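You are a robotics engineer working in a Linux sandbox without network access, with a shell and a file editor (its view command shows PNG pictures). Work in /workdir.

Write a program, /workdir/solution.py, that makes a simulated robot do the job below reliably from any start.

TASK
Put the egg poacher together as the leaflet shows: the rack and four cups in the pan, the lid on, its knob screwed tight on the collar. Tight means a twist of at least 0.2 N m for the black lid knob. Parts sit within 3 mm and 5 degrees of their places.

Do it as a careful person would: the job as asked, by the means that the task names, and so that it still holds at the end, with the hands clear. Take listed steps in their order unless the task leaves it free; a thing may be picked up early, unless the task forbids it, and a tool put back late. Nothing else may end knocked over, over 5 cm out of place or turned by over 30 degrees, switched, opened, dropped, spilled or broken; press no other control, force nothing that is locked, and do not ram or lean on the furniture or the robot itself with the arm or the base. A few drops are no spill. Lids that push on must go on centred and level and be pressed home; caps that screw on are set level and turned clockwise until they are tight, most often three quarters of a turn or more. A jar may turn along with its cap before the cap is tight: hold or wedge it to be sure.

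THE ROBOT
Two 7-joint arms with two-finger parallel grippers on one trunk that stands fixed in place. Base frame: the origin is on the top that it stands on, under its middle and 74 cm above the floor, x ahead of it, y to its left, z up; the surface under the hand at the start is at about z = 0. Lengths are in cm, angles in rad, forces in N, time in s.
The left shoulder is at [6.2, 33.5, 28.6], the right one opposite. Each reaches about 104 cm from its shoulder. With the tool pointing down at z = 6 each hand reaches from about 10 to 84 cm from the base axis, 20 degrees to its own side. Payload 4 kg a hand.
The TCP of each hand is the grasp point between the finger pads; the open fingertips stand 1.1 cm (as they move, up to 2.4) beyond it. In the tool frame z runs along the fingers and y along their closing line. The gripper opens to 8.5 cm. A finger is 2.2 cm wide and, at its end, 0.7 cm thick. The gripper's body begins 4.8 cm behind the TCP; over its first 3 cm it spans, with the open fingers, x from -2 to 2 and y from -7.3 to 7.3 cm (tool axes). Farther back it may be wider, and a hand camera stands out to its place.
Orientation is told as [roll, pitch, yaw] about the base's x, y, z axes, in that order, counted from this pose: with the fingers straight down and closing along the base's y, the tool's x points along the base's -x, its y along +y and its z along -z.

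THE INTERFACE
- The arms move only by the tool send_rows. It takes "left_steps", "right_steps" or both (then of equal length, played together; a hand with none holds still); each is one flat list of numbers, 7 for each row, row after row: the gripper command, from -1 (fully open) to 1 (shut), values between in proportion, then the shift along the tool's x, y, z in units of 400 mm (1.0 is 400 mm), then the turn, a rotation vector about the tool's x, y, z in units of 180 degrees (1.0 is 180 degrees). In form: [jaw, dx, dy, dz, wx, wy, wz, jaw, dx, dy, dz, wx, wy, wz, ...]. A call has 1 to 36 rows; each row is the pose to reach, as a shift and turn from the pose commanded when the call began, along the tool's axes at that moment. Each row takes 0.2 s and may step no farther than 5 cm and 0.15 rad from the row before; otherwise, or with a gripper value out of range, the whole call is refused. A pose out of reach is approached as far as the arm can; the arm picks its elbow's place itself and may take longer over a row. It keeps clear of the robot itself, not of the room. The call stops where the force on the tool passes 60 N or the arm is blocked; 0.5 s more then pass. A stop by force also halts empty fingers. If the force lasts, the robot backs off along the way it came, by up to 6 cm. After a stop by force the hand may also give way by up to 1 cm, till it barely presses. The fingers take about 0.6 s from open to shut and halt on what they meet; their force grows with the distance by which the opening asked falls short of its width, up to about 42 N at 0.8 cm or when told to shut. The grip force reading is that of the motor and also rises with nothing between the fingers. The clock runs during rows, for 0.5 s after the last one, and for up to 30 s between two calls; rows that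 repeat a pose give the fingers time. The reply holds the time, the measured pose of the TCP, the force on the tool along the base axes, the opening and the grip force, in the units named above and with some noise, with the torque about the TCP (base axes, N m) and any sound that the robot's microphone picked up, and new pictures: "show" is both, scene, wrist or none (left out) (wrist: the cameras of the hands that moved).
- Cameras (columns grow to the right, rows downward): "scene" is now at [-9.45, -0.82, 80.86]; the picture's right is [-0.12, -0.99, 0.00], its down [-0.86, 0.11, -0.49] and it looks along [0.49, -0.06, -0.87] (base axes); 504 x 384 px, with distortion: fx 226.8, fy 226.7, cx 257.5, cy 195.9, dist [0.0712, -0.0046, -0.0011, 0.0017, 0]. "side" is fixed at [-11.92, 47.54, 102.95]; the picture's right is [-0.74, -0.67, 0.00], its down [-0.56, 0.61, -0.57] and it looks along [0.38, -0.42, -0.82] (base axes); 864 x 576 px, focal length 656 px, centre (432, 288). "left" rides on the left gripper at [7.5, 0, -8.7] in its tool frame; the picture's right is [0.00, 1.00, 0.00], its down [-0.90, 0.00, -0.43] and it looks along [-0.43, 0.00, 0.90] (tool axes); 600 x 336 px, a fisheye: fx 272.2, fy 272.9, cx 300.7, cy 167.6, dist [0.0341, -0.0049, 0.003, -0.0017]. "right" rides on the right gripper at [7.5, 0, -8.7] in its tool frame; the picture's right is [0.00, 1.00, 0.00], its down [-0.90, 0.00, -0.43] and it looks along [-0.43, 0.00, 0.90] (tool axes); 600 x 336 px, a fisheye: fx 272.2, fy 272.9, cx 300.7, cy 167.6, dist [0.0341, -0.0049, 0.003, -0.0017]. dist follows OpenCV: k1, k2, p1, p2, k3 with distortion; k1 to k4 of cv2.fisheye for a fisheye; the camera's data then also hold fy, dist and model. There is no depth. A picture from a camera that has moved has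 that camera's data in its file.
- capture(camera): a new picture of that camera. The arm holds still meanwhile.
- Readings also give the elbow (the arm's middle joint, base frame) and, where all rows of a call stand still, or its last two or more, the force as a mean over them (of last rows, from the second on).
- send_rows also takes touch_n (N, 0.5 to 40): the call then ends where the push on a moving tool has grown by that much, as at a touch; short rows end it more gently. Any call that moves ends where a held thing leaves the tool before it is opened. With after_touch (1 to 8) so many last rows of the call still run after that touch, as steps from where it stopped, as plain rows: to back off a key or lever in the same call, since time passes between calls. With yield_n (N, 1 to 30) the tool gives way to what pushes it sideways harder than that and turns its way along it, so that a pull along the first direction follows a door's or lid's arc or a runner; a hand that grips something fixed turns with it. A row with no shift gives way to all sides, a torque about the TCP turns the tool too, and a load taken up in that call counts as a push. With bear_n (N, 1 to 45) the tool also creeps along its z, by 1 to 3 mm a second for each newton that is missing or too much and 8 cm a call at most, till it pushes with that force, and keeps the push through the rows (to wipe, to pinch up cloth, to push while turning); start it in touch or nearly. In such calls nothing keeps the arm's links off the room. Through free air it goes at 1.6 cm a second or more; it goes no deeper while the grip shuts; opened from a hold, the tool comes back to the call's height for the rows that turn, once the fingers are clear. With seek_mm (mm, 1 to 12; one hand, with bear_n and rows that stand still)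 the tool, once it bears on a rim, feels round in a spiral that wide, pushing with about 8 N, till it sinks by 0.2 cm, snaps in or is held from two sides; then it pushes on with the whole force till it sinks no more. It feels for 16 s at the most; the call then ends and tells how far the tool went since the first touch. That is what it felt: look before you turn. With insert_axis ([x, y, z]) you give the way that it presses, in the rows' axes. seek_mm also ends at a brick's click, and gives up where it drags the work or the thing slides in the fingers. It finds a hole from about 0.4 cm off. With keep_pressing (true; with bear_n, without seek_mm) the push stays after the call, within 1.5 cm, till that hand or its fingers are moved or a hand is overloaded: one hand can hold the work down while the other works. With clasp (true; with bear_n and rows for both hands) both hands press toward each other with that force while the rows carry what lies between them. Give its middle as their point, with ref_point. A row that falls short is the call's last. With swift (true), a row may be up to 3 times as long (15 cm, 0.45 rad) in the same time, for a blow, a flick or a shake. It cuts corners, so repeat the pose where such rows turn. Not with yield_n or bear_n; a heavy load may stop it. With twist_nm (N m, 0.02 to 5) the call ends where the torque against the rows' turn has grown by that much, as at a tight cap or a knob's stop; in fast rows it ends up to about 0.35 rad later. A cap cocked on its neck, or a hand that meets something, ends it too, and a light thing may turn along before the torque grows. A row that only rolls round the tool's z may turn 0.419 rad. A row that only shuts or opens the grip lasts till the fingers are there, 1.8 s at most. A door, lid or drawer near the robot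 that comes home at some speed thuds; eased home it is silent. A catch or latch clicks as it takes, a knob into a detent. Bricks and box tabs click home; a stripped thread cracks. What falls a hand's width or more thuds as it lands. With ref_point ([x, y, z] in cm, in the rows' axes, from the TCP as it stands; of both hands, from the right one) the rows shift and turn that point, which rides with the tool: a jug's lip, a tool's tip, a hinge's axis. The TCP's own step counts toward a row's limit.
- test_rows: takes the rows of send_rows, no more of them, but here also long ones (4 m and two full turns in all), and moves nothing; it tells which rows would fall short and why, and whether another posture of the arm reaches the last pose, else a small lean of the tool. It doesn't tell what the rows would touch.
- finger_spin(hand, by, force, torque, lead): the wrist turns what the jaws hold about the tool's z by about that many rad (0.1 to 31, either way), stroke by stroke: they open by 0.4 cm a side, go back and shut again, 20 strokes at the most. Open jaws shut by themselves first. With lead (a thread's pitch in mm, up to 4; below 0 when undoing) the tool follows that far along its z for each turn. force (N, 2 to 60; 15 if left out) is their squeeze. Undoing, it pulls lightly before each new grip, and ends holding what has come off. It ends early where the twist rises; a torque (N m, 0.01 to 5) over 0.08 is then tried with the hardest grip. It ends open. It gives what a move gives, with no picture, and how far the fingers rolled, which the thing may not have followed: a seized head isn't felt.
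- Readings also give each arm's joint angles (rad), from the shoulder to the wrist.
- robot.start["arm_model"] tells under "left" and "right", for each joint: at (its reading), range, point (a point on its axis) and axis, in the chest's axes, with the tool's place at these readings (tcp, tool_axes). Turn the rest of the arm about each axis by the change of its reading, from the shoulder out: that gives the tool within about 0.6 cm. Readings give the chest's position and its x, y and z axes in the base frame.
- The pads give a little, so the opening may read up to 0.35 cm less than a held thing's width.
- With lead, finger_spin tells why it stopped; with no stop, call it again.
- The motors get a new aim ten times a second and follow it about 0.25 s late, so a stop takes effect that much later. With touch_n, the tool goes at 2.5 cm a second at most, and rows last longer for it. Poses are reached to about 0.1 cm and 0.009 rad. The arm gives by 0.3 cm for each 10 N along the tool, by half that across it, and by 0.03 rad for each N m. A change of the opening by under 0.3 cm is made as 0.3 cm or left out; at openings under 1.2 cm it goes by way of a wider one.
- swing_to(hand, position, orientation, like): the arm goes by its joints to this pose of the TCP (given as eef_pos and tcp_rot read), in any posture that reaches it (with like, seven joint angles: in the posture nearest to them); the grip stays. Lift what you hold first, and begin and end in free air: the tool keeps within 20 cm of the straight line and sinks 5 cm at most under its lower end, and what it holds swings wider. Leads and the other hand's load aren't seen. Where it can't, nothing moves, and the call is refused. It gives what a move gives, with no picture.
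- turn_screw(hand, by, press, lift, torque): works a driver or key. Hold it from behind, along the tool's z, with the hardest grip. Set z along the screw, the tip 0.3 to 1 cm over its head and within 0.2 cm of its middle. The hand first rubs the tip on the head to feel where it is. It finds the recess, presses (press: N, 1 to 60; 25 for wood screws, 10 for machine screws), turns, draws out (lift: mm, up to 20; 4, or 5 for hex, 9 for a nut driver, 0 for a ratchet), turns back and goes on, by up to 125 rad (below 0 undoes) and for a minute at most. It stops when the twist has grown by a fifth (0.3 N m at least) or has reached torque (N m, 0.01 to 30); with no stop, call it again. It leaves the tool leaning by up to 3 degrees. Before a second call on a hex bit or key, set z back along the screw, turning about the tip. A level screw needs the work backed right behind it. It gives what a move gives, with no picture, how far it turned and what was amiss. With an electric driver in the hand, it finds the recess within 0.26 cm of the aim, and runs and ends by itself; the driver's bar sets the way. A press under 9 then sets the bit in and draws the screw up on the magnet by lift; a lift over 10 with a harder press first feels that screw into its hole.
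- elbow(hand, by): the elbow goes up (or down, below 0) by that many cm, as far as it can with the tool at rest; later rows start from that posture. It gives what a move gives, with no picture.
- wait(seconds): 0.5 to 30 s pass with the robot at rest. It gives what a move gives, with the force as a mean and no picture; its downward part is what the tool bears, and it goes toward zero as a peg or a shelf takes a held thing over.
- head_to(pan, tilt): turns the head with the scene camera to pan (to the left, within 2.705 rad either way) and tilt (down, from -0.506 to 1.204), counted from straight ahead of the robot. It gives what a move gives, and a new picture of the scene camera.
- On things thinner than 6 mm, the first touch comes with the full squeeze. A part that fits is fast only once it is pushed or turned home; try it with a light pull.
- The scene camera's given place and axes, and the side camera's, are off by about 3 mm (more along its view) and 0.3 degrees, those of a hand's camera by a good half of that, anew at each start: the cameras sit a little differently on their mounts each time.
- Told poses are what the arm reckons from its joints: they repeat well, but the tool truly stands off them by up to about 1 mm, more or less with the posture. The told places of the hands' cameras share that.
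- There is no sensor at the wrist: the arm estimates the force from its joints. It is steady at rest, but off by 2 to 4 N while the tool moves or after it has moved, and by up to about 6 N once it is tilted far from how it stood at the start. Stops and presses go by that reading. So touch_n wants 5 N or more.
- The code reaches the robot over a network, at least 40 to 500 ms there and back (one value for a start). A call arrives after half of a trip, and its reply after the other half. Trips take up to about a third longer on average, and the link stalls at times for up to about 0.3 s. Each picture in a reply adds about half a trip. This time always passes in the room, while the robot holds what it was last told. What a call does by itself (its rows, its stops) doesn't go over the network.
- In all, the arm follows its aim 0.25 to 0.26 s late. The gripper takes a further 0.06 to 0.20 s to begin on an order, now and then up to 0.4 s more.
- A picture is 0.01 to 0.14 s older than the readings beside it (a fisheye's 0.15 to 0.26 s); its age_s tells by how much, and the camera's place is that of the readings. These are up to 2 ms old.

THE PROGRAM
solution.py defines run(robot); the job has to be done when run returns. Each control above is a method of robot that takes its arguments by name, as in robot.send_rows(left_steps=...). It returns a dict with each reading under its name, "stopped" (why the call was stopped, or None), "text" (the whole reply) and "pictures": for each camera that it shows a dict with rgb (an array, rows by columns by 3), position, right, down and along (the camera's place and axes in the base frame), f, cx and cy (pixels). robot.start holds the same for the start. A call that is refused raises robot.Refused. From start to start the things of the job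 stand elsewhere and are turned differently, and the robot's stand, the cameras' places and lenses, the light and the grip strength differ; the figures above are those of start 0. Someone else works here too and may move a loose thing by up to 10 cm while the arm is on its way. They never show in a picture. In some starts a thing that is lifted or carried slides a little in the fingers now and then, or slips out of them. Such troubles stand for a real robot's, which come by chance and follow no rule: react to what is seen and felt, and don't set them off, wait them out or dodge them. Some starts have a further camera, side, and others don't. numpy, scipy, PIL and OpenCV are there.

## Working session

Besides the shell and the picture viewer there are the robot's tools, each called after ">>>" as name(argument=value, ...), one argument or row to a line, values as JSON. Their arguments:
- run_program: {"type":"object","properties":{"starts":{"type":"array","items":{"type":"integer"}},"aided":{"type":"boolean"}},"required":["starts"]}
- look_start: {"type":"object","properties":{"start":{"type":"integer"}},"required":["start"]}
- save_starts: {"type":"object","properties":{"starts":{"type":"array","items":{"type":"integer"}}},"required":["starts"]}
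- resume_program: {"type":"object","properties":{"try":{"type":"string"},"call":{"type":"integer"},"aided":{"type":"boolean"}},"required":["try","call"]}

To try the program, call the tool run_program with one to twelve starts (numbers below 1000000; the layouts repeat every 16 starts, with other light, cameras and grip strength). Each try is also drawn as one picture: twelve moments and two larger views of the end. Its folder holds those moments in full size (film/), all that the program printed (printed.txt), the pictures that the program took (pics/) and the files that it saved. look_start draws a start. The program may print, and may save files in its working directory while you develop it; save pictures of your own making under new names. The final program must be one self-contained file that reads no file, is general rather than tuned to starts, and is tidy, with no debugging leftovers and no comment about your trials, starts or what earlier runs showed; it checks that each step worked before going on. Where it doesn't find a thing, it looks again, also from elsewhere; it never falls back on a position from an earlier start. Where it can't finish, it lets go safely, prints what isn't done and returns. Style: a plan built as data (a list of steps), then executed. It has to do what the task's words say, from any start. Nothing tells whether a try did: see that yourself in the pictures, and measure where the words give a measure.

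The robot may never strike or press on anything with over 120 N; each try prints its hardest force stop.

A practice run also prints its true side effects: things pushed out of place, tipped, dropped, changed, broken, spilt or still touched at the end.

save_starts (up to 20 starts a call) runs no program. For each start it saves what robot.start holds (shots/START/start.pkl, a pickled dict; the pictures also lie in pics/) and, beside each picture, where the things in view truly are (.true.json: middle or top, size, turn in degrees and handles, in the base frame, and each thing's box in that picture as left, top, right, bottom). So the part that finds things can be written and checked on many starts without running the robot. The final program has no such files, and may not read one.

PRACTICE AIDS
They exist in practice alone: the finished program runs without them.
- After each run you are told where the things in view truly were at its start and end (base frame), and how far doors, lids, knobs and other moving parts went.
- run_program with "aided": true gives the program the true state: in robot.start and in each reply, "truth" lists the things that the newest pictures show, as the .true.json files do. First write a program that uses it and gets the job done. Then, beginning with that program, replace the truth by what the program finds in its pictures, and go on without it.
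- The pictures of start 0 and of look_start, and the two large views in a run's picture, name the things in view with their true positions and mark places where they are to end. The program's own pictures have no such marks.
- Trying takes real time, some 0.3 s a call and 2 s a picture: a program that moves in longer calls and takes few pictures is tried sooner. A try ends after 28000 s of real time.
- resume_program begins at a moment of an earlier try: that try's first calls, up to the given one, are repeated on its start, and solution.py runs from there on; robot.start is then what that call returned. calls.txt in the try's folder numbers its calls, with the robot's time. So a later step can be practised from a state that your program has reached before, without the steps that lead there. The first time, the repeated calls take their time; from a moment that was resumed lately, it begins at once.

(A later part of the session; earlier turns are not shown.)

```bash
cd /workdir && cat dev/ed.py dev/L.py dev/w_log.py dev/w_cmp.py dev/w_drop.py dev/mkloc.py dev/t31.py dev/story.py; nproc; free -g
```

```text
def sub(path, old, new, count=1):
    path='/workdir/src/'+path
    s = open(path).read()
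    assert s.count(old) == count, (path, old[:60], s.count(old))
    open(path, 'w').write(s.replace(old, new))
def between(path, a, b, new):
    """replace from the start of a up to (not including) b; b=None: to the end"""
    path='/workdir/src/'+path
    s = open(path).read()
    assert s.count(a) == 1, (path, a, s.count(a))
    i = s.index(a); j = len(s) if b is None else s.index(b, i + 1)
    open(path, 'w').write(s[:i] + new + s[j:])
import glob,json,pickle,sys,time
sys.path.insert(0,'/workdir/dev')
exec(''.join(open(f).read() for f in sorted(glob.glob('/workdir/src/[a-z]_*.py'))))
from cam import load
from mont import mont
np.set_printoptions(precision=2,suppress=True,linewidth=160)
def start(s): return pickle.load(open(f'/workdir/shots/{s}/start.pkl','rb'))
def truth(s):
    T={}
    for f in glob.glob(f'/workdir/shots/{s}/pics/*.true.json'):
        for t in json.load(open(f))['things']: T[(t['name'],tuple(t['centre']))]=t
    return [dict(t,kind=t['name'].split()[-1]) for t in T.values() if 'poach' in t['name'] or ' lid ' in t['name']]
def arms(st):
    chest=Pose(np.array(st['chest position']),np.array(st['chest axes']).T)
    return {h:Arm(st['arm_model'][h],chest) for h in SIDES}
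def records(run):
    R=pickle.load(open(f'/workdir/runs/{run}/rec.pkl','rb'))
    for r in R: r['pic']['rgb']=cv2.imdecode(r['pic']['rgb'],1); r['run']=run
    return R
def tool_of(st,h): return Pose(np.array(st[h+'_eef_pos']),Rotation.from_euler('xyz',st[h+'_tcp_rot']).as_matrix()@TOOL_DOWN)
def outlines(): return {k:v.looks.outline for k,v in KINDS.items()}
def overlay(view,outline,pose,scale=3,size=None,through=False,gamma=1):
    t=Trace.of(view,outline,pose,2,through); px=view.project(t.points) if t else []; o,f=t.offsets(2) if t else ([],[])
    im=np.ascontiguousarray(np.asarray(view.camera['rgb'])[...,::-1])
    if gamma!=1: im=(255*(im/255.)**gamma).astype('uint8')
    if not len(px): px=view.project(pose.at[None]); o=[]
    lo,hi=px.min(0)-10,px.max(0)+10
    if size: scale=size/max(hi-lo); c=(lo+hi)/2; lo=c-size/scale/2; hi=c+size/scale/2
    M=np.array([[scale,0,-lo[0]*scale],[0,scale,-lo[1]*scale]]); im=cv2.warpAffine(im,M,tuple(np.round((hi-lo)*scale).astype(int).tolist()),flags=cv2.INTER_CUBIC)
    for p,oo,ff in zip(px,o,f): cv2.circle(im,tuple(np.round((p-lo)*scale*16).astype(int).tolist()),20,(0,255,0) if ff and abs(oo)<1.2 else (0,0,255),-1,cv2.LINE_AA,4)
    return im
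def dataset(*runs):
    """records with a View and the true poses"""
    out=[]
    for run in runs:
        R=records(run); A=arms(R[0]['state'])
        mount={h:best_of([camera_mount(View(r['pic'],NOTHING),r['state'][h+'_gripper_width']) for r in R if r['cam']==h and r['state'][h+'_gripper_width']>8.3][:4]).pose for h in SIDES}
        for r in R[4:]:
            st=r['state']; B=[MAST]
            for h in SIDES: B+=[A[h].base,*(b[0] for b in A[h].balls(np.array([st[h+'_joint angles']]),hand_balls(st[h+'_gripper_width'])))]
            v=r['view']=View(r['pic'],np.vstack(B),mount.get(r['cam']) or Pose(np.zeros(3)))
            r['true']=[(t['name'].split()[-1],t) for t in r['truth'] or () if t['name'].split()[-1] in KINDS and ('poach' in t['name'] or ' lid ' in t['name'])]
            if r['cam'] in r['loads']:
                k,at,ax=r['loads'][r['cam']]; v.held=Part(KINDS[k],tool_of(st,r['cam'])@Pose(at,ax).inverse())
            out.append(r)
    return out
def cases(D,kind,what=('track','gauge','confirm')):
    for r in D:
        for t in r['tags']:
            if t[0] in what and t[1]==kind: yield r,t[0],Pose(np.array(t[2]),spin(t[3]))
def crop(r,at,half,size=450,gamma=.7):
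    v=r['view']; c=v.project(np.array([at]))[0]; d=np.linalg.norm(at-v.eye.at); h=half/d*v.camera['f']; s=size/2/h
    im=np.ascontiguousarray(np.asarray(v.camera['rgb'])[...,::-1]); im=(255*(im/255.)**gamma).astype('uint8')
    M=np.array([[s,0,size/2-c[0]*s],[0,s,size/2-c[1]*s]])
    return cv2.warpAffine(im,M,(size,size),flags=cv2.INTER_CUBIC),lambda P:np.round((v.project(np.array(P,float))*s+M[:,2])).astype(int)
def start_views(s):
    st=start(s); A=arms(st); B=[MAST]
    for h in SIDES: B+=[A[h].base,*(b[0] for b in A[h].balls(np.array([st[h+'_joint angles']]),hand_balls(st[h+'_gripper_width'])))]
    return {c:View(p,np.vstack(B)) for c,p in st['pictures'].items()}
def true_room(T):
    lf=[t for t in T if t['kind']=='leaflet'][0]['centre']
    return Room(lf[1]-60,lf[1]+60,-8,lf[0]+12,np.array([lf[0]-9.65,lf[1],0]))
def loc_case(c):
    """layout, part, views and the true stray thing of a recorded locate case"""
    views=[]
    for pic,balls,at in c['views']:
        v=View({**pic,'rgb':cv2.imdecode(pic['rgb'],1)},balls); v.eye=Pose(at,v.eye.axes); views.append(v)
    lay=Layout(None)
    for k,at,ax,state,me in c['parts']:
        lay.parts.append(Part(KINDS[k],Pose(at,ax),state))
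        if me: part=lay.parts[-1]
    T=[t for k,t in c['true'] if k==c['kind']]
    for p in lay.known(part.kind):
        if p is not part and T:
            d=[np.linalg.norm(t['centre']-p.pose.place([p.kind.top/2*UP])[0]) for t in T]
            if min(d)<1.5: T.pop(int(np.argmin(d)))
    return lay,part,views,(T[0] if T else None)


# ======== dev wrapper: logging
import pickle, time as _time
REC = []
LOG = open("log.txt", "w")
def log(*a):
    print(*a, file=LOG, flush=True)
np.set_printoptions(precision=2, suppress=True, linewidth=200)
_call = Rig.call
def call(self, control, **a):
    try:
        r = _call(self, control, **a)
    except Setback as e:
        log("REFUSED", control, str(e)[:300]); raise
    self.n = getattr(self, "n", 0) + 1
    side = a.get("hand") or next((k[:-6] for k in a if k.endswith("_steps")), None)
    if side:
        self.side = side
        g = {k: v for k, v in a.items() if k in ("touch_n", "twist_nm")}
        extra = np.abs(np.array(a["like"]) - r[side + "_joint angles"]).max().round(2) if "like" in a else len(a[side + "_steps"]) // 7
        log(self.n, r["time_s"], control[:5], side[0], extra, g or "", r[side + "_eef_pos"], r[side + "_tcp_rot"], "w", r[side + "_gripper_width"], r[side + "_grasp_force"],
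            "F", r[side + "_wrist_force"], "Mz", r[side + "_moment"][2], (r["stopped"] or "")[:90], {k: v for k, v in r.items() if "sound" in k or "hear" in k} or "")
    elif control == "wait" and getattr(self, "side", None) and getattr(self, "screwing", 0):
        log(self.n, "   rest Mz", r[self.side + "_moment"][2], "F", r["left_wrist_force"], r["right_wrist_force"])
    if control == "capture":
        self.truth = r.get("truth")
        self.keep(a["camera"], r["pictures"][a["camera"]])
    return r
def keep(self, cam, p):
    J = self.job
    REC.append(dict(n=getattr(self, "n", 0), cam=cam, pic={**p, "rgb": cv2.imencode(".png", np.asarray(p["rgb"]))[1]}, truth=self.truth, tags=[],
                    state={k: v for k, v in self.state.items() if k not in ("pictures", "text", "truth")},
                    loads={h.side: (h.load.part.kind.name, h.load.grasp.at, h.load.grasp.axes) for h in J.hands if h.load}))
Rig.call, Rig.keep = call, keep
_init = Job.__init__
def init(self, robot):
    _init(self, robot); self.rig.job = self; self.rig.truth = robot.start.get("truth")
    for cam, p in robot.start["pictures"].items(): self.rig.keep(cam, p)
Job.__init__ = init
_carry = carry_out
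def carry_out(job, step):
    log("=====", step.what, job.rig.state["time_s"])
    job.rig.screwing = "screw" in step.what
    return _carry(job, step)
_sinit = Setback.__init__
def sinit(self, *a):
    _sinit(self, *a); log("!!!!! SETBACK", *a)
Setback.__init__ = sinit
_run = run
def run(robot):
    t0 = _time.time()
    try:
        _run(robot)
    finally:
        pickle.dump(REC, open("rec.pkl", "wb")); print("real s", round(_time.time() - t0), "sim", REC[-1]["state"]["time_s"])
def true_of(rig, kind, near):
    T = [t for t in rig.truth or () if t["name"].split()[-1] == kind.name and ("poach" in t["name"] or " lid " in t["name"])]
    if not T: return None
    t = min(T, key=lambda t: apart(t["centre"], near.at))
    period = {"pan": np.pi, "rack": np.pi / 2, "cup": 2 * np.pi}.get(kind.name)
    yaw = near.yaw + (wrap(np.radians(t["yaw"]) - near.yaw, period) if period else 0)
    p = Pose(np.array([*t["centre"][:2], t["centre"][2] - kind.top / 2]), spin(yaw)); p.t = t
    return p


# ======== dev wrapper: beliefs against the truth (logging only)
JOB = []
_init2 = Job.__init__
def init2(self, robot):
    _init2(self, robot); JOB.append(self)
Job.__init__ = init2
def compare(what, part, extra=""):
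    p = true_of(JOB[0].rig, part.kind, part.pose)
    if p is None:
        log("   ", what, part.kind.name, part.pose.at, "NOT IN TRUTH", extra); return
    REC[-1]["tags"].append((what, part.kind.name, p.at, p.yaw))
    log("   ", what, part.kind.name, "true", p.at, "belief-true", part.pose.at - p.at, "yaw", round(float(np.degrees(wrap(part.pose.yaw - p.yaw))), 1),
        "tilt", round(float(np.degrees(part.pose.tilt)), 1), "/", p.t["tilt"], extra)
FITS = []
def logged(f):
    def g(*a, **k):
        r = f(*a, **k); FITS.append(f"({r.shown:.2f} {r.support:.2f} {r.doubt:.2f})"); return r
    return g
fit_standing, fit_free = logged(fit_standing), logged(fit_free)
def watch(cls, name, pick):
    f = getattr(cls, name)
    def g(self, *a, **k):
        FITS.clear(); part = pick(*a)
        before = part.pose.at
        try:
            return f(self, *a, **k)
        finally:
            compare(name, part, f"moved {part.pose.at - before} fits " + " ".join(FITS))
    setattr(cls, name, g)
watch(Layout, "track", lambda part, *a: part)
watch(Layout, "confirm", lambda part, *a: part)
watch(Job, "gauge", lambda hand: hand.load.part)
def watch_found(name):
    f = getattr(Layout, name)
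    def g(self, *a):
        old = list(self.parts); f(self, *a)
        log("   ", name, [(p.kind.name, p.pose.at.round(1).tolist()) for p in self.parts if p not in old], "lacking", [k.name for k in self.lacking()])
    setattr(Layout, name, g)
watch_found("discover")
_locate = Layout.locate
def locate(self, part, place, views):
    f = _locate(self, part, place, views); mid = f.pose.place([part.kind.top / 2 * UP])[0]
    T = [t for r in REC[-3:] for t in r["truth"] or () if t["name"].split()[-1] == part.kind.name and ("poach" in t["name"] or " lid " in t["name"])]
    t = min(T, key=lambda t: np.linalg.norm(t["centre"] - mid)) if T else None
    REC[-1]["tags"].append(("locate", part.kind.name, place, [(p.kind.name, p.pose.at, p.pose.axes, p.state, p is part) for p in self.parts]))
    log("    locate", part.kind.name, "near", place, "support %.2f" % f.support, "mid", mid, "tilt/yaw", np.degrees([f.pose.tilt, f.pose.yaw]).round(), "true", t and (t["centre"], t["tilt"], t["yaw"]))
    return f
Layout.locate = locate
_take = Job.take
def take(self, ways):
    h = _take(self, ways); log("    took", h.load.part.kind.name, "grip", h.load.grip.width, "reads", h.width, h.reading("grasp_force"), "lean %.2f" % (np.pi - h.pose.tilt), "tilt %.2f" % h.load.part.pose.tilt); return h
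Job.take = take
_lower = Job.lower
def lower(self, hand, target):
    s = _lower(self, hand, target); log("    lowered", target.at, "tilt %.2f" % target.tilt, "short %.2f" % s); return s
Job.lower = lower


# ======== dev wrapper: forced drops
_seat = Job.seat
def seat(self, hand):
    if not hasattr(self, "drops"):
        rng = self.rng = np.random.default_rng(int(1e3 * abs(sum(self.rig.robot.start["left_eef_pos"]) + sum(self.rig.robot.start["pictures"]["scene"]["position"]))) + SEED)
        self.drops = DROPS(rng); log("DROPS", self.drops)
    part, rng = hand.load.part, self.rng
    how = self.drops.pop((part.kind.name, len(self.layout.known(part.kind, PLACED))), None)
    if how:
        if how == "tumble":
            spots = self.layout.free_spots(part, [h.arm.shoulder for h in self.hands])[:12]
            i, yaw = np.indices((len(spots), 12)).reshape(2, -1)
            goals = Pose(spots[i] + 18 * UP, tool_axes(around(12)[yaw], np.full(len(i), 1.75))); down = 9.5
        else:
            reach = {"rack": (2, 8), "lid": (2, 9), "cup": (0, 9.5), "collar": (2, 8), "knob": (2, 7)}[part.kind.name]
            at = self.layout.landmark().pose.at * [1, 1, 0] + rng.uniform(*reach) * heading(rng.uniform(0, 7))
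            goals = Pose(np.tile(at + self.layout.clear_height(at) * UP, (24, 1)), spin(around(24))) @ hand.load.grasp; down = 0
        self.go(self.ways(hand, self.space(hand, hand.load.balls(), [part]), goals, 0.0, np.zeros(len(goals.at))))
        if down: hand.line(hand.pose.shifted(-down * UP))
        log("    DROPPING", part.kind.name, how, part.pose.at)
        hand.jaws(hand.load.grip.opening)
    _seat(self, hand)
Job.seat = seat
SEED = 0
def DROPS(rng):
    d = {("cup", 0): "tumble", ("cup", int(rng.integers(1, 3))): "over", ("cup", 3): "over", ("knob", 0): str(rng.choice(["tumble", "over"]))}
    for k in ("rack", "lid", "collar"):
        if rng.random() < 0.5: d[k, 0] = "over"
    return d
PLAN.pop()
"""collects the locate cases of runs into one pickle"""
from L import *
out=[]
for run in sys.argv[2:]:
    D=dataset(run)
    for i,r in enumerate(D):
        for t in r['tags']:
            if t[0]=='locate':
                R=D[i-2:i+1]; T={}
                for x in R:
                    for k,tt in x['true']: T[(k,tuple(np.round(tt['centre'],0)))]=(k,tt)
                out.append(dict(run=run,n=r['n'],kind=t[1],place=t[2],parts=t[3],true=list(T.values()),
                    views=[({**x['pic'],'rgb':cv2.imencode('.png',x['pic']['rgb'])[1]},x['view'].balls,x['view'].eye.at) for x in R]))
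pickle.dump(out,open(sys.argv[1],'wb')); print(len(out))
from L import *
C=pickle.load(open(sys.argv[1],'rb')); rows=[]
for i in map(int,sys.argv[2:]):
    lay,part,views,t=loc_case(C[i]); half=part.kind.radius+3.5
    ims=[crop({'view':v},np.array(t['centre']),half,250,.8)[0] for v in views]
    cv2.putText(ims[0],f"{i} {t['tilt']}",(3,15),0,.55,(0,0,255),2); rows.append(np.hstack(ims))
if len(rows)%2: rows.append(rows[0]*0)
cv2.imwrite('/workdir/m0.png',np.vstack([np.hstack(rows[i:i+2]) for i in range(0,len(rows),2)]))
import sys,re
# compact story of a run: setbacks, drops, locates, rough takes
for d in sys.argv[1:]:
    print('##',d); out=[]
    for l in open(d+'/log.txt'):
        l=re.sub(r'(?<=\[) +| +(?= )','',l.strip())
        if l.startswith('====='): out.append('='+re.sub(r'===== (set|put|see) (the )?| into.*?(?= \d)| on( the.*?)?(?= \d)','',l)[:40])
        elif re.match('!!!|DROPP|locate|REFUSED',l): out.append(l.replace('!!!!! SETBACK','!!')[:150])
        elif l.startswith('took') and (float(l.split()[-1])>0.12 or l.split()[3] in('0.75','6.65')): out.append(l)
        elif l.startswith('lowered') and (float(l.split()[-3])>0.05 or abs(float(l.split()[-1]))>.48): out.append(l)
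    print('\n'.join(o for i,o in enumerate(out) if not(o[0]=='=' and i+1<len(out) and out[i+1][0]=='=')))
2
               total        used        free      shared  buff/cache   available
Mem:               3           0           2           0           0           3
Swap:              0           0           0
```

```bash
cd /workdir; cat dev/t30.py; cat dev/t29.py | head -40; cat dev/fake.py
```

```text
from L import *
C=pickle.load(open('loc16.pkl','rb')); last=None; keep=[]
for i,c in enumerate(C):
    lay,part,views,t=loc_case(c)
    key=(c['run'],c['kind'],t and tuple(np.round(np.array(t['centre'])/1.5)),t and round(t['tilt']/10))
    if key!=last and t and apart(t['centre'],c['place'])<12 and (t['tilt']>3 or t['centre'][2]>part.kind.top/2+.3): print(i,c['run'][-2:],c['kind'],t['centre'],t['tilt'],end=' | ')
    last=key
import os; os.environ['TOPPLE']='1'
from fake import *
_c=Job.choose
def choose(self,part,grips,attempt,onto):
    w=list(_c(self,part,grips,attempt,onto))
    if not w and part.state==STRAY:
        print('NONE',part.kind.name,part.pose.at,'tilt %.2f '%part.pose.tilt,[(h.side,len(self.pick_ways(h,part,grips[0],0))) for h in self.hands]); raise SystemExit
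    return w
Job.choose=choose
_r=Crew.reach
def reach(self,hand,posture):
    ok=_r(self,hand,posture)
    if not ok: print('no route',hand.side,bool(hand.load),hand.posture,posture)
    return ok
Crew.reach=reach
_s=Job.set_aside
def set_aside(self,hand):
    t,c=self.onto_mat(hand.load)
    if not self.set_down_ways(hand,hand.load,t,c): print('no set-down',hand.load.part.kind.name,t.at[0],hand.load.part.pose.tilt); raise SystemExit
    _s(self,hand)
Job.set_aside=set_aside
for s in map(int,sys.argv[1:]):
    print(s,end=' ')
    try: play(start(s),truth(s))
    except SystemExit: pass
"""kinematic stand-in for the robot, for testing the planning"""
from L import *
import L,os
class Fake:
    class Refused(Exception): pass
    def __init__(s,st):
        s.start=st; s.A=arms(st); s.q={h:np.array(st[h+'_joint angles']) for h in SIDES}; s.w={h:8.5 for h in SIDES}; s.t=0; s.n=0; s.want=None; s.log=[]; s.turn=0; s.M=0
    def reply(s,stopped=None):
        r={'stopped':stopped,'pictures':{c:None for c in('left','right','scene')},'time_s':s.t}
        for h in SIDES:
            t=s.A[h].forward(s.q[h][None])[0][0]
            r.update({h+'_eef_pos':t.at,h+'_tcp_rot':Rotation.from_matrix(t.axes@TOOL_DOWN).as_euler('xyz'),h+'_joint angles':s.q[h],h+'_gripper_width':s.w[h],h+'_moment':[0,0,s.M],h+'_wrist_force':[0,0,0]})
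        return r
    def wait(s,seconds): s.t+=seconds+.3; return s.reply()
    def capture(s,camera): s.t+=.4; return s.reply()
    def swing_to(s,hand,position,orientation,like):
        d=np.abs(np.array(like)-s.q[hand]).max(); s.t+=d/.35+1; s.q[hand]=np.array(like); s.n+=1; s.log.append(f'{hand[0]}{d:.1f}'); return s.reply()
    def send_rows(s,touch_n=None,twist_nm=None,**k):
        (key,v),=k.items(); h=key.split('_')[0]; v=np.reshape(v,(-1,7)); assert len(v)<=36
        t=s.A[h].forward(s.q[h][None])[0][0]; stopped=None
        if touch_n and s.short: v[:,1:4]*=1-s.short/np.linalg.norm(v[-1,1:4]*40); stopped='touch'; s.short=0
        for r in v:
            g=t@Pose(r[1:4]*40,turn(r[4:]*np.pi)); s.q[h]=s.A[h].follow(s.q[h][None],g)[0][0]
        w=(1-v[-1,0])/2*8.5; s.w[h]=s.want if w==0 or abs(w-6)<1e-6 else w; s.M=s.M*(w==0)
        if twist_nm:
            s.turn+=v[-1,6]*np.pi
            if s.turn>25: stopped='twist'; s.M=.6
        s.t+=.2*len(v)+.8+(.5 if len(v)==1 else 0); return s.reply(stopped)
    short=0
def play(st,T,verbose=False):
    F=Fake(st)
    L.find_room=lambda views:true_room(T)
    def discover(self,views):
        if not self.parts: self.parts=[Part(KINDS[t['kind']],Pose(np.array([*t['centre'][:2],0.]),spin(np.radians(t['yaw']))),PLACED if t['kind']=='pan' else LOOSE) for t in T if t['kind'] in KINDS]
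        else: return
        if os.environ.get('TOPPLE'):
            rng=np.random.default_rng(int(T[0]['centre'][0]*10)); tilts=[2.88,1.1,2.88,0.5,np.pi]
            for p,tilt in zip(self.known(KINDS['cup'])+self.known(KINDS['knob']),tilts):
                p.pose=self.resting(p,p.pose.at[None],(turn(tilt*heading(rng.uniform(0,7)))@p.pose.axes)[None])[0]; p.state=STRAY
    def confirm(self,part,target,view): part.pose,part.state=target,PLACED
    Layout.discover=discover; Layout.track=lambda *a,**k:0; Job.gauge=lambda *a:0; Layout.confirm=confirm; Crew.view=lambda *a:F.wait(1); Job.press=lambda *a:0
    def take(self,ways):
        h=O['take'](self,ways); part,grip=h.load.part,h.load.grip
        F.log.append(f"[{part.kind.name}{'' if grip is part.kind.grip else '*%.1f'%grip.width} {h.side[0]} {np.pi-h.pose.tilt:.2f}]"); return h
    def go(self,ways,alone=True):
        w=O['go'](self,ways,alone)
        if w.load: F.want=w.load.grip.width
        return w
    def hunt(self,part,attempt):
        if part.pose.tilt<.99 and part.pose.at[2]<3: part.pose,part.state=part.pose.level(0.),LOOSE
    def let_go(self,hand):
        if hand.load.grip is not hand.load.part.kind.grip: F.log.append(f"[down {np.pi-hand.pose.tilt:.2f} tilt {hand.load.part.pose.tilt:.2f} z {bottom(moved(hand_balls(hand.width),hand.pose)):.1f}]")
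        O['let_go'](self,hand)
    Job.go=go; Job.hunt=hunt; Job.let_go=let_go
    def lower(self,hand,target): F.short=.7; return O['lower'](self,hand,target)
    def steady(self,helps): F.short=1; F.want=3.55; return O['steady'](self,helps)
    Job.take=take; Job.lower=lower; Job.steady=steady
    t0=time.time(); run(F); print(f'   sim {F.t:.0f}s cpu {time.time()-t0:.0f}s swings {F.n}',' '.join(l for l in F.log if verbose or l[0]=='['))
O={k:getattr(Job,k) for k in('take','lower','steady','go','let_go')}
if __name__=='__main__':
    for s in map(int,sys.argv[1:]):
        print(s,end=' '); play(start(s),truth(s),len(sys.argv)<4)
```

```bash
cd /workdir/runs && python3 ../dev/story.py 016_start16 016_start18 016_start19 | cut -c1-170 | head -150
```

```text
## 016_start16
=cup 1 78.6
!! swing_to was refused: it found no way there; nothing moved
REFUSED swing_to swing_to was refused: it found no way there; nothing moved
=cup 2 122.8
DROPPING cup over [34.71 -19.47 11.19]
!! the cup slipped out of the fingers
locate cup near [34.71 -19.48 0. ] support 0.93 mid [35.05 -19.1 4.49] tilt/yaw [1. 118.] true ([35.1, -19.1, 4.4], 0, 118.0)
=cup 3 249.4
!! the cup has been moved
=cup 4 301.4
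took cup grip 0.75 reads 0.8 38.3 lean 0.26 tilt 0.01
lowered [30. 9. 0.] tilt 0.00 short 1.41
locate cup near [30.16 9.1 1.43] support 0.96 mid [29.76 7.72 2.34] tilt/yaw [1. 20.] true ([29.8, 7.7, 2.3], 0, 19.0)
DROPPING cup over [46.55 -15.82 11.18]
!! the cup slipped out of the fingers
locate cup near [46.57 -15.87 0. ] support 0.93 mid [46.37 -15.74 7.25] tilt/yaw [9. 26.] true ([46.4, -15.8, 7.3], 8, 29.0)
took cup grip 6.65 reads 6.56 21.0 lean 0.14 tilt 0.16
=lid 517.1
DROPPING lid over [43.76 -11.67 11.19]
!! the lid slipped out of the fingers
locate lid near [43.76 -11.68 0. ] support 0.70 mid [38.75 -15.52 7.84] tilt/yaw [0. 71.] true ([48.1, -10.7, 7.0], 24, -61.0)
locate lid near [38.75 -15.5 0. ] support 0.67 mid [38.83 -15.34 7.88] tilt/yaw [0. -109.] true ([48.1, -10.7, 7.0], 24, -61.0)
!! the fingers did not close on the lid
locate lid near [38.74 -15.5 4.59] support 0.69 mid [38.78 -15.41 7.78] tilt/yaw [0. 148.] true ([48.7, -9.6, 6.8], 23, -58.0)
locate lid near [11.5 -22. 0. ] support 0.09 mid [20.24 -22.98 11.39] tilt/yaw [30. -68.] true ([48.7, -9.6, 6.8], 23, -58.0)
!! the fingers did not close on the lid
locate lid near [38.79 -15.41 4.53] support 0.63 mid [38.83 -15.29 7.88] tilt/yaw [0. -33.] true ([49.3, -9.4, 6.7], 23, -58.0)
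locate lid near [11. -59.5 0. ] support 0.02 mid [0.23 -68.41 8. ] tilt/yaw [35. 56.] true ([49.3, -9.4, 6.7], 23, -58.0)
!! the fingers did not close on the lid
locate lid near [38.83 -15.3 4.63] support 0.76 mid [38.77 -15.45 7.84] tilt/yaw [0. 154.] true ([49.3, -9.4, 6.7], 23, -58.0)
!! the fingers did not close on the lid
locate lid near [38.79 -15.44 4.59] support 0.67 mid [38.84 -15.36 7.83] tilt/yaw [0. -177.] true ([49.3, -9.4, 6.7], 23, -58.0)
locate lid near [11.5 -22. 0. ] support 0.08 mid [20.09 -18.26 12.72] tilt/yaw [32. -100.] true ([49.3, -9.4, 6.7], 23, -58.0)
!! the fingers did not close on the lid
locate lid near [38.86 -15.35 4.58] support 0.69 mid [38.74 -15.44 7.87] tilt/yaw [0. 151.] true ([49.3, -9.4, 6.7], 23, -58.0)
locate lid near [10.5 -22.5 0. ] support 0.18 mid [-0.99 -18.1 8.53] tilt/yaw [39. -134.] true ([49.3, -9.4, 6.7], 23, -58.0)
!! the fingers did not close on the lid
locate lid near [38.75 -15.43 4.62] support 0.66 mid [38.8 -15.36 7.85] tilt/yaw [0. 174.] true ([49.3, -9.4, 6.7], 23, -58.0)
locate lid near [10.5 -22.5 0. ] support 0.10 mid [11.19 -33.23 8.54] tilt/yaw [38. 13.] true ([49.3, -9.4, 6.7], 23, -58.0)
!! the fingers did not close on the lid
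locate lid near [38.8 -15.37 4.6 ] support 0.65 mid [38.83 -15.37 7.78] tilt/yaw [1. -14.] true ([49.3, -9.4, 6.7], 23, -58.0)
locate lid near [10.5 -22.5 0. ] support 0.10 mid [18.84 -21.05 12.63] tilt/yaw [28. -85.] true ([49.3, -9.4, 6.7], 23, -58.0)
!! the fingers did not close on the lid
locate lid near [38.83 -15.4 4.53] support 0.66 mid [38.78 -15.41 7.9 ] tilt/yaw [0. 30.] true ([49.3, -9.4, 6.7], 23, -58.0)
locate lid near [10. -22.5 0. ] support 0.11 mid [11.21 -33.45 8.33] tilt/yaw [38. -103.] true ([49.3, -9.4, 6.7], 23, -58.0)
!! the fingers did not close on the lid
locate lid near [38.79 -15.41 4.65] support 0.69 mid [38.74 -15.41 7.82] tilt/yaw [0. -122.] true ([49.3, -9.4, 6.7], 23, -58.0)
locate lid near [11. -59.5 0. ] support 0.04 mid [7.41 -71.27 8.26] tilt/yaw [37. -32.] true ([49.3, -9.4, 6.7], 23, -58.0)
!! the fingers did not close on the lid
locate lid near [38.77 -15.42 4.57] support 0.64 mid [38.85 -15.39 7.75] tilt/yaw [0. 13.] true ([49.3, -9.4, 6.7], 23, -58.0)
locate lid near [10.5 -22.5 0. ] support 0.08 mid [20.13 -21.13 11.34] tilt/yaw [32. -53.] true ([49.3, -9.4, 6.7], 23, -58.0)
!! the fingers did not close on the lid
====== let go and take the hands away 155
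## 016_start18
=cup 1 85.5
!! the fingers did not close on the cup
locate cup near [27.31 31.24 0. ] support 0.93 mid [27.83 30.69 2.4 ] tilt/yaw [3. -10.] true ([27.9, 30.8, 2.3], 0, -9.0)
!! the right hand fell short (stopped in row 3 (right hand): the arm was blocked (hand on something outside); the commanded pose is now the measured o
=cup 2 222.2
DROPPING cup over [39.09 -18.56 11.25]
!! the cup slipped out of the fingers
locate cup near [39.06 -18.61 0. ] support 0.81 mid [44.2 -12.81 5.93] tilt/yaw [134. -72.] true ([44.1, -13.0, 6.0], 134, -77.0)
locate cup near [39.72 -9.8 0. ] support 0.84 mid [44.14 -12.81 5.92] tilt/yaw [133. -60.] true ([44.1, -13.0, 6.0], 134, -77.0)
!! the fingers met something above the cup
locate cup near [43.32 -14.28 7.49] support 0.78 mid [43.69 -13.5 5.88] tilt/yaw [67. 3.] true ([43.6, -13.7, 5.7], 70, -1.0)
locate cup near [40.12 -9.8 0. ] support 0.85 mid [43.77 -13.65 5.81] tilt/yaw [72. -18.] true ([43.6, -13.7, 5.7], 70, -1.0)
took cup grip 0.75 reads 0.6 23.4 lean 1.02 tilt 1.25
lowered [36. 15. 0.] tilt 0.00 short 0.56
locate cup near [36.01 15.01 0.58] support 0.92 mid [34.81 15.47 2.39] tilt/yaw [2. 69.] true ([34.8, 15.4, 2.3], 0, 69.0)
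=cup 4 646.2
DROPPING cup over [40.73 -12.22 11.18]
!! the cup slipped out of the fingers
locate cup near [40.73 -12.19 0. ] support 0.56 mid [36.44 -13.78 4.31] tilt/yaw [160. -50.] true ([36.2, -13.8, 4.4], 0, -134.0)
!! the fingers met something above the cup
locate cup near [36.35 -14.55 6.47] support 0.59 mid [36.41 -13.96 4.29] tilt/yaw [161. -137.] true ([36.5, -13.9, 4.4], 0, -133.0)
locate cup near [40.14 -9.83 0. ] support 0.47 mid [43.8 -5.66 5.32] tilt/yaw [15. 118.] true ([43.6, -5.9, 4.4], 0, 48.0)
!! the fingers met something above the cup
locate cup near [36.17 -14.69 6.46] support 0.63 mid [36.51 -13.91 4.35] tilt/yaw [159. -45.] true ([36.5, -13.9, 4.4], 0, -133.0)
locate cup near [40.18 -9.78 0. ] support 0.52 mid [36.62 -13.84 4.34] tilt/yaw [159. 37.] true ([36.5, -13.9, 4.4], 0, -133.0)
!! the fingers met something above the cup
locate cup near [37.07 -14.49 6.5 ] support 0.53 mid [36.54 -13.92 5.29] tilt/yaw [20. -132.] true ([36.5, -13.9, 4.4], 0, -133.0)
locate cup near [39.79 -9.78 0. ] support 0.55 mid [36.4 -13.95 5.28] tilt/yaw [18. 101.] true ([36.5, -13.9, 4.4], 0, -133.0)
!! the fingers did not close on the cup
locate cup near [35.71 -13.75 3.1 ] support 0.57 mid [36.61 -13.82 4.36] tilt/yaw [159. -51.] true ([36.5, -13.9, 4.4], 0, -133.0)
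locate cup near [39.97 -9.68 0. ] support 0.61 mid [43.63 -5.91 4.43] tilt/yaw [161. -79.] true ([43.6, -5.9, 4.4], 0, 48.0)
!! the fingers met something above the cup
locate cup near [44.32 -6.25 6.59] support 0.62 mid [43.74 -5.91 4.34] tilt/yaw [159. -75.] true ([43.6, -5.9, 4.4], 0, 48.0)
locate cup near [40.01 -9.78 0. ] support 0.60 mid [43.65 -5.9 4.36] tilt/yaw [161. 93.] true ([43.6, -5.9, 4.4], 0, 48.0)
!! the fingers met something above the cup
locate cup near [44.37 -6.43 6.49] support 0.48 mid [43.71 -5.85 5.34] tilt/yaw [18. 29.] true ([43.6, -5.9, 4.4], 0, 48.0)
locate cup near [40.09 -9.86 0. ] support 0.64 mid [36.66 -13.86 4.25] tilt/yaw [158. -27.] true ([36.5, -13.9, 4.4], 0, -133.0)
!! the fingers met something above the cup
locate cup near [36.84 -14.72 6.38] support 0.58 mid [43.64 -5.72 4.33] tilt/yaw [158. 49.] true ([43.6, -5.8, 4.4], 0, 48.0)
locate cup near [40.03 -9.89 0. ] support 0.55 mid [36.61 -13.84 4.41] tilt/yaw [163. -5.] true ([36.4, -13.8, 4.4], 0, -133.0)
!! the fingers met something above the cup
locate cup near [44.5 -5.75 6.46] support 0.50 mid [43.75 -5.89 4.43] tilt/yaw [160. 75.] true ([43.7, -5.9, 4.4], 0, 48.0)
locate cup near [40.22 -9.86 0. ] support 0.61 mid [36.61 -13.85 4.27] tilt/yaw [159. -98.] true ([36.5, -13.9, 4.4], 0, -133.0)
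!! the fingers met something above the cup
locate cup near [36.9 -14.64 6.42] support 0.57 mid [36.63 -13.71 4.4 ] tilt/yaw [161. 83.] true ([36.5, -13.7, 4.4], 0, -133.0)
locate cup near [40.1 -9.71 0. ] support 0.55 mid [36.59 -13.65 4.49] tilt/yaw [160. -6.] true ([36.5, -13.7, 4.4], 0, -133.0)
!! the fingers met something above the cup
!! the pan is not where it was
locate cup near [36.71 -12.96 6.58] support 0.63 mid [36.46 -13.75 4.37] tilt/yaw [159. -92.] true ([36.5, -13.7, 4.4], 0, -133.0)
!! the fingers met something above the cup
====== let go and take the hands away 183
## 016_start19
=cup 1 84.1
!! swing_to was refused: it found no way there; nothing moved
REFUSED swing_to swing_to was refused: it found no way there; nothing moved
=cup 2 133.3
DROPPING cup over [45.55 -13.48 11.2 ]
!! the cup slipped out of the fingers
locate cup near [45.54 -13.45 0. ] support 0.83 mid [41.81 -13.04 5.75] tilt/yaw [41. 154.] true ([41.9, -13.1, 5.7], 38, 156.0)
locate cup near [38.12 -16.7 0. ] support 0.72 mid [41.76 -13.1 5.83] tilt/yaw [39. 152.] true ([41.9, -13.1, 5.7], 38, 156.0)
took cup grip 0.75 reads 0.96 32.8 lean 0.33 tilt 0.71
=cup 4 396.1
DROPPING cup over [39.76 -17. 11.16]
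!! the cup slipped out of the fingers
locate cup near [39.76 -16.96 0. ] support 0.52 mid [41.82 -12.78 5.28] tilt/yaw [15. -90.] true ([41.7, -12.8, 4.4], 0, 47.0)
!! the fingers met something above the cup
locate cup near [42.38 -13.01 3.06] support 0.53 mid [41.75 -12.82 4.47] tilt/yaw [162. -81.] true ([41.7, -12.8, 4.4], 0, 47.0)
locate cup near [38.16 -16.79 0. ] support 0.54 mid [34.34 -20.75 5.32] tilt/yaw [16. -128.] true ([34.4, -20.7, 4.4], 0, -132.0)
!! the fingers did not close on the cup
locate cup near [33.76 -20.53 3.1 ] support 0.60 mid [34.37 -20.75 5.31] tilt/yaw [16. -132.] true ([34.4, -20.7, 4.4], 0, -132.0)
locate cup near [38.06 -16.72 0. ] support 0.48 mid [34.37 -20.89 5.31] tilt/yaw [16. -154.] true ([34.4, -20.7, 4.4], 0, -132.0)
!! the fingers did not close on the cup
locate cup near [33.73 -20.77 3.1 ] support 0.63 mid [34.57 -20.74 4.44] tilt/yaw [158. 2.] true ([34.4, -20.7, 4.4], 0, -132.0)
locate cup near [37.98 -16.76 0. ] support 0.59 mid [41.67 -12.89 4.46] tilt/yaw [161. 6.] true ([41.7, -12.8, 4.4], 0, 47.0)
!! the fingers met something above the cup
locate cup near [35.43 -20.81 6.57] support 0.57 mid [34.31 -20.76 5.29] tilt/yaw [15. -134.] true ([34.4, -20.7, 4.4], 0, -132.0)
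!! the fingers did not close on the cup
locate cup near [33.77 -20.48 3.07] support 0.51 mid [34.51 -20.81 5.26] tilt/yaw [16. -134.] true ([34.4, -20.7, 4.4], 0, -132.0)
locate cup near [37.98 -16.76 0. ] support 0.49 mid [41.84 -12.7 5.28] tilt/yaw [14. 71.] true ([41.7, -12.8, 4.4], 0, 47.0)
!! the fingers did not close on the cup
locate cup near [33.86 -20.82 3.05] support 0.56 mid [34.57 -20.61 4.46] tilt/yaw [161. -3.] true ([34.4, -20.7, 4.4], 0, -132.0)
locate cup near [38.01 -16.76 0. ] support 0.52 mid [34.27 -20.83 5.3 ] tilt/yaw [15. 159.] true ([34.4, -20.7, 4.4], 0, -132.0)
!! the fingers met something above the cup
locate cup near [35.31 -20.5 6.63] support 0.56 mid [34.43 -20.97 4.43] tilt/yaw [162. -21.] true ([34.4, -20.8, 4.4], 0, -132.0)
!! the fingers met something above the cup
locate cup near [35.07 -21.28 6.62] support 0.61 mid [41.71 -12.83 4.41] tilt/yaw [157. -81.] true ([41.6, -12.8, 4.4], 0, 47.0)
locate cup near [38.14 -16.78 0. ] support 0.53 mid [34.23 -20.92 5.25] tilt/yaw [11. 159.] true ([34.4, -20.8, 4.4], 0, -132.0)
!! the fingers met something above the cup
locate cup near [41.26 -12.04 6.53] support 0.63 mid [35. -20.25 4.4 ] tilt/yaw [161. 11.] true ([35.0, -20.2, 4.4], 0, -129.0)
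!! the fingers met something above the cup
locate cup near [35.3 -20.93 6.58] support 0.77 mid [42.69 -18.61 6.99] tilt/yaw [31. -139.] true ([42.6, -18.6, 6.9], 30, -137.0)
locate cup near [38.32 -16.04 0. ] support 0.83 mid [42.64 -18.56 6.93] tilt/yaw [30. -136.] true ([42.6, -18.6, 6.9], 30, -137.0)
took cup grip 0.75 reads 0.81 32.9 lean 0.27 tilt 0.52
lowered [24. 3. 0.] tilt 0.00 short 1.58
locate cup near [24.03 3.01 1.59] support 0.94 mid [22.85 3.33 2.34] tilt/yaw [1. -60.] true ([22.8, 3.3, 2.3], 0, -60.0)
```

```bash
cd /workdir/dev && python3 t31.py loc16.pkl 40 59 62 74 77 117 161 180 3 145 && python3 t30.py
```

```text
0 16 cup [35.1, -19.1, 4.4] 0 | 2 16 cup [46.4, -15.8, 7.3] 8 | 3 16 lid [48.1, -10.7, 7.0] 24 | 5 16 lid [48.7, -9.6, 6.8] 23 | 24 17 rack [37.3, -26.3, 7.0] 0 | 25 17 cup [31.5, -24.0, 5.7] 48 | 28 17 cup [41.0, -22.4, 7.3] 0 | 30 17 knob [42.2, 14.1, 1.4] 180 | 32 17 knob [40.9, 9.0, 1.6] 68 | 33 17 knob [36.8, -24.4, 10.6] 5 | 35 18 cup [44.1, -13.0, 6.0] 134 | 37 18 cup [43.6, -13.7, 5.7] 70 | 40 18 cup [43.5, -13.2, 6.6] 35 | 59 18 cup [43.8, -12.9, 7.0] 62 | 60 19 cup [41.9, -13.1, 5.7] 38 | 62 19 cup [41.7, -20.2, 6.7] 30 | 63 19 cup [41.8, -20.3, 6.6] 34 | 74 19 cup [41.8, -20.4, 6.6] 35 | 77 19 cup [42.5, -18.6, 6.9] 30 | 81 19 cup [42.6, -19.2, 4.4] 0 | 82 20 rack [38.0, 13.4, 7.0] 0 | 83 20 cup [35.3, 13.1, 7.3] 0 | 84 20 cup [43.7, 11.6, 7.7] 12 | 85 20 collar [38.3, 5.9, 9.6] 5 | 86 20 knob [39.1, 12.7, 10.5] 5 | 87 21 rack [35.3, 12.5, 7.0] 0 | 90 21 cup [42.8, 13.1, 6.7] 45 | 95 21 cup [42.6, 5.9, 6.4] 22 | 97 21 collar [34.0, 8.3, 9.5] 5 | 98 22 rack [38.3, 10.3, 7.0] 0 | 101 22 cup [38.9, 0.9, 5.6] 36 | 102 22 cup [38.8, 1.2, 6.1] 58 | 115 23 rack [28.3, 4.9, 7.0] 0 | 117 23 cup [34.0, -4.1, 6.6] 36 | 138 25 rack [38.0, -2.5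, 7.0] 0 | 140 25 cup [45.4, -6.1, 7.0] 0 | 143 25 cup [34.1, -4.6, 5.6] 46 | 145 25 collar [38.4, -7.7, 9.8] 0 | 152 25 knob [23.5, -52.1, 1.4] 180 | 153 25 knob [37.3, 18.0, 1.8] 96 | 154 26 rack [37.7, -5.3, 7.0] 0 | 157 26 cup [31.3, -13.9, 6.1] 54 | 160 27 rack [26.6, -8.6, 7.0] 0 | 161 27 cup [26.9, -19.1, 5.6] 50 | 180 27 cup [26.5, -19.1, 5.6] 39 | 182 28 rack [41.1, 7.3, 7.0] 0 | 184 28 cup [31.9, 5.9, 5.7] 63 | 188 28 cup [31.9, 5.7, 6.0] 93 | 194 28 knob [19.4, 5.2, 1.6] 68 | 
```

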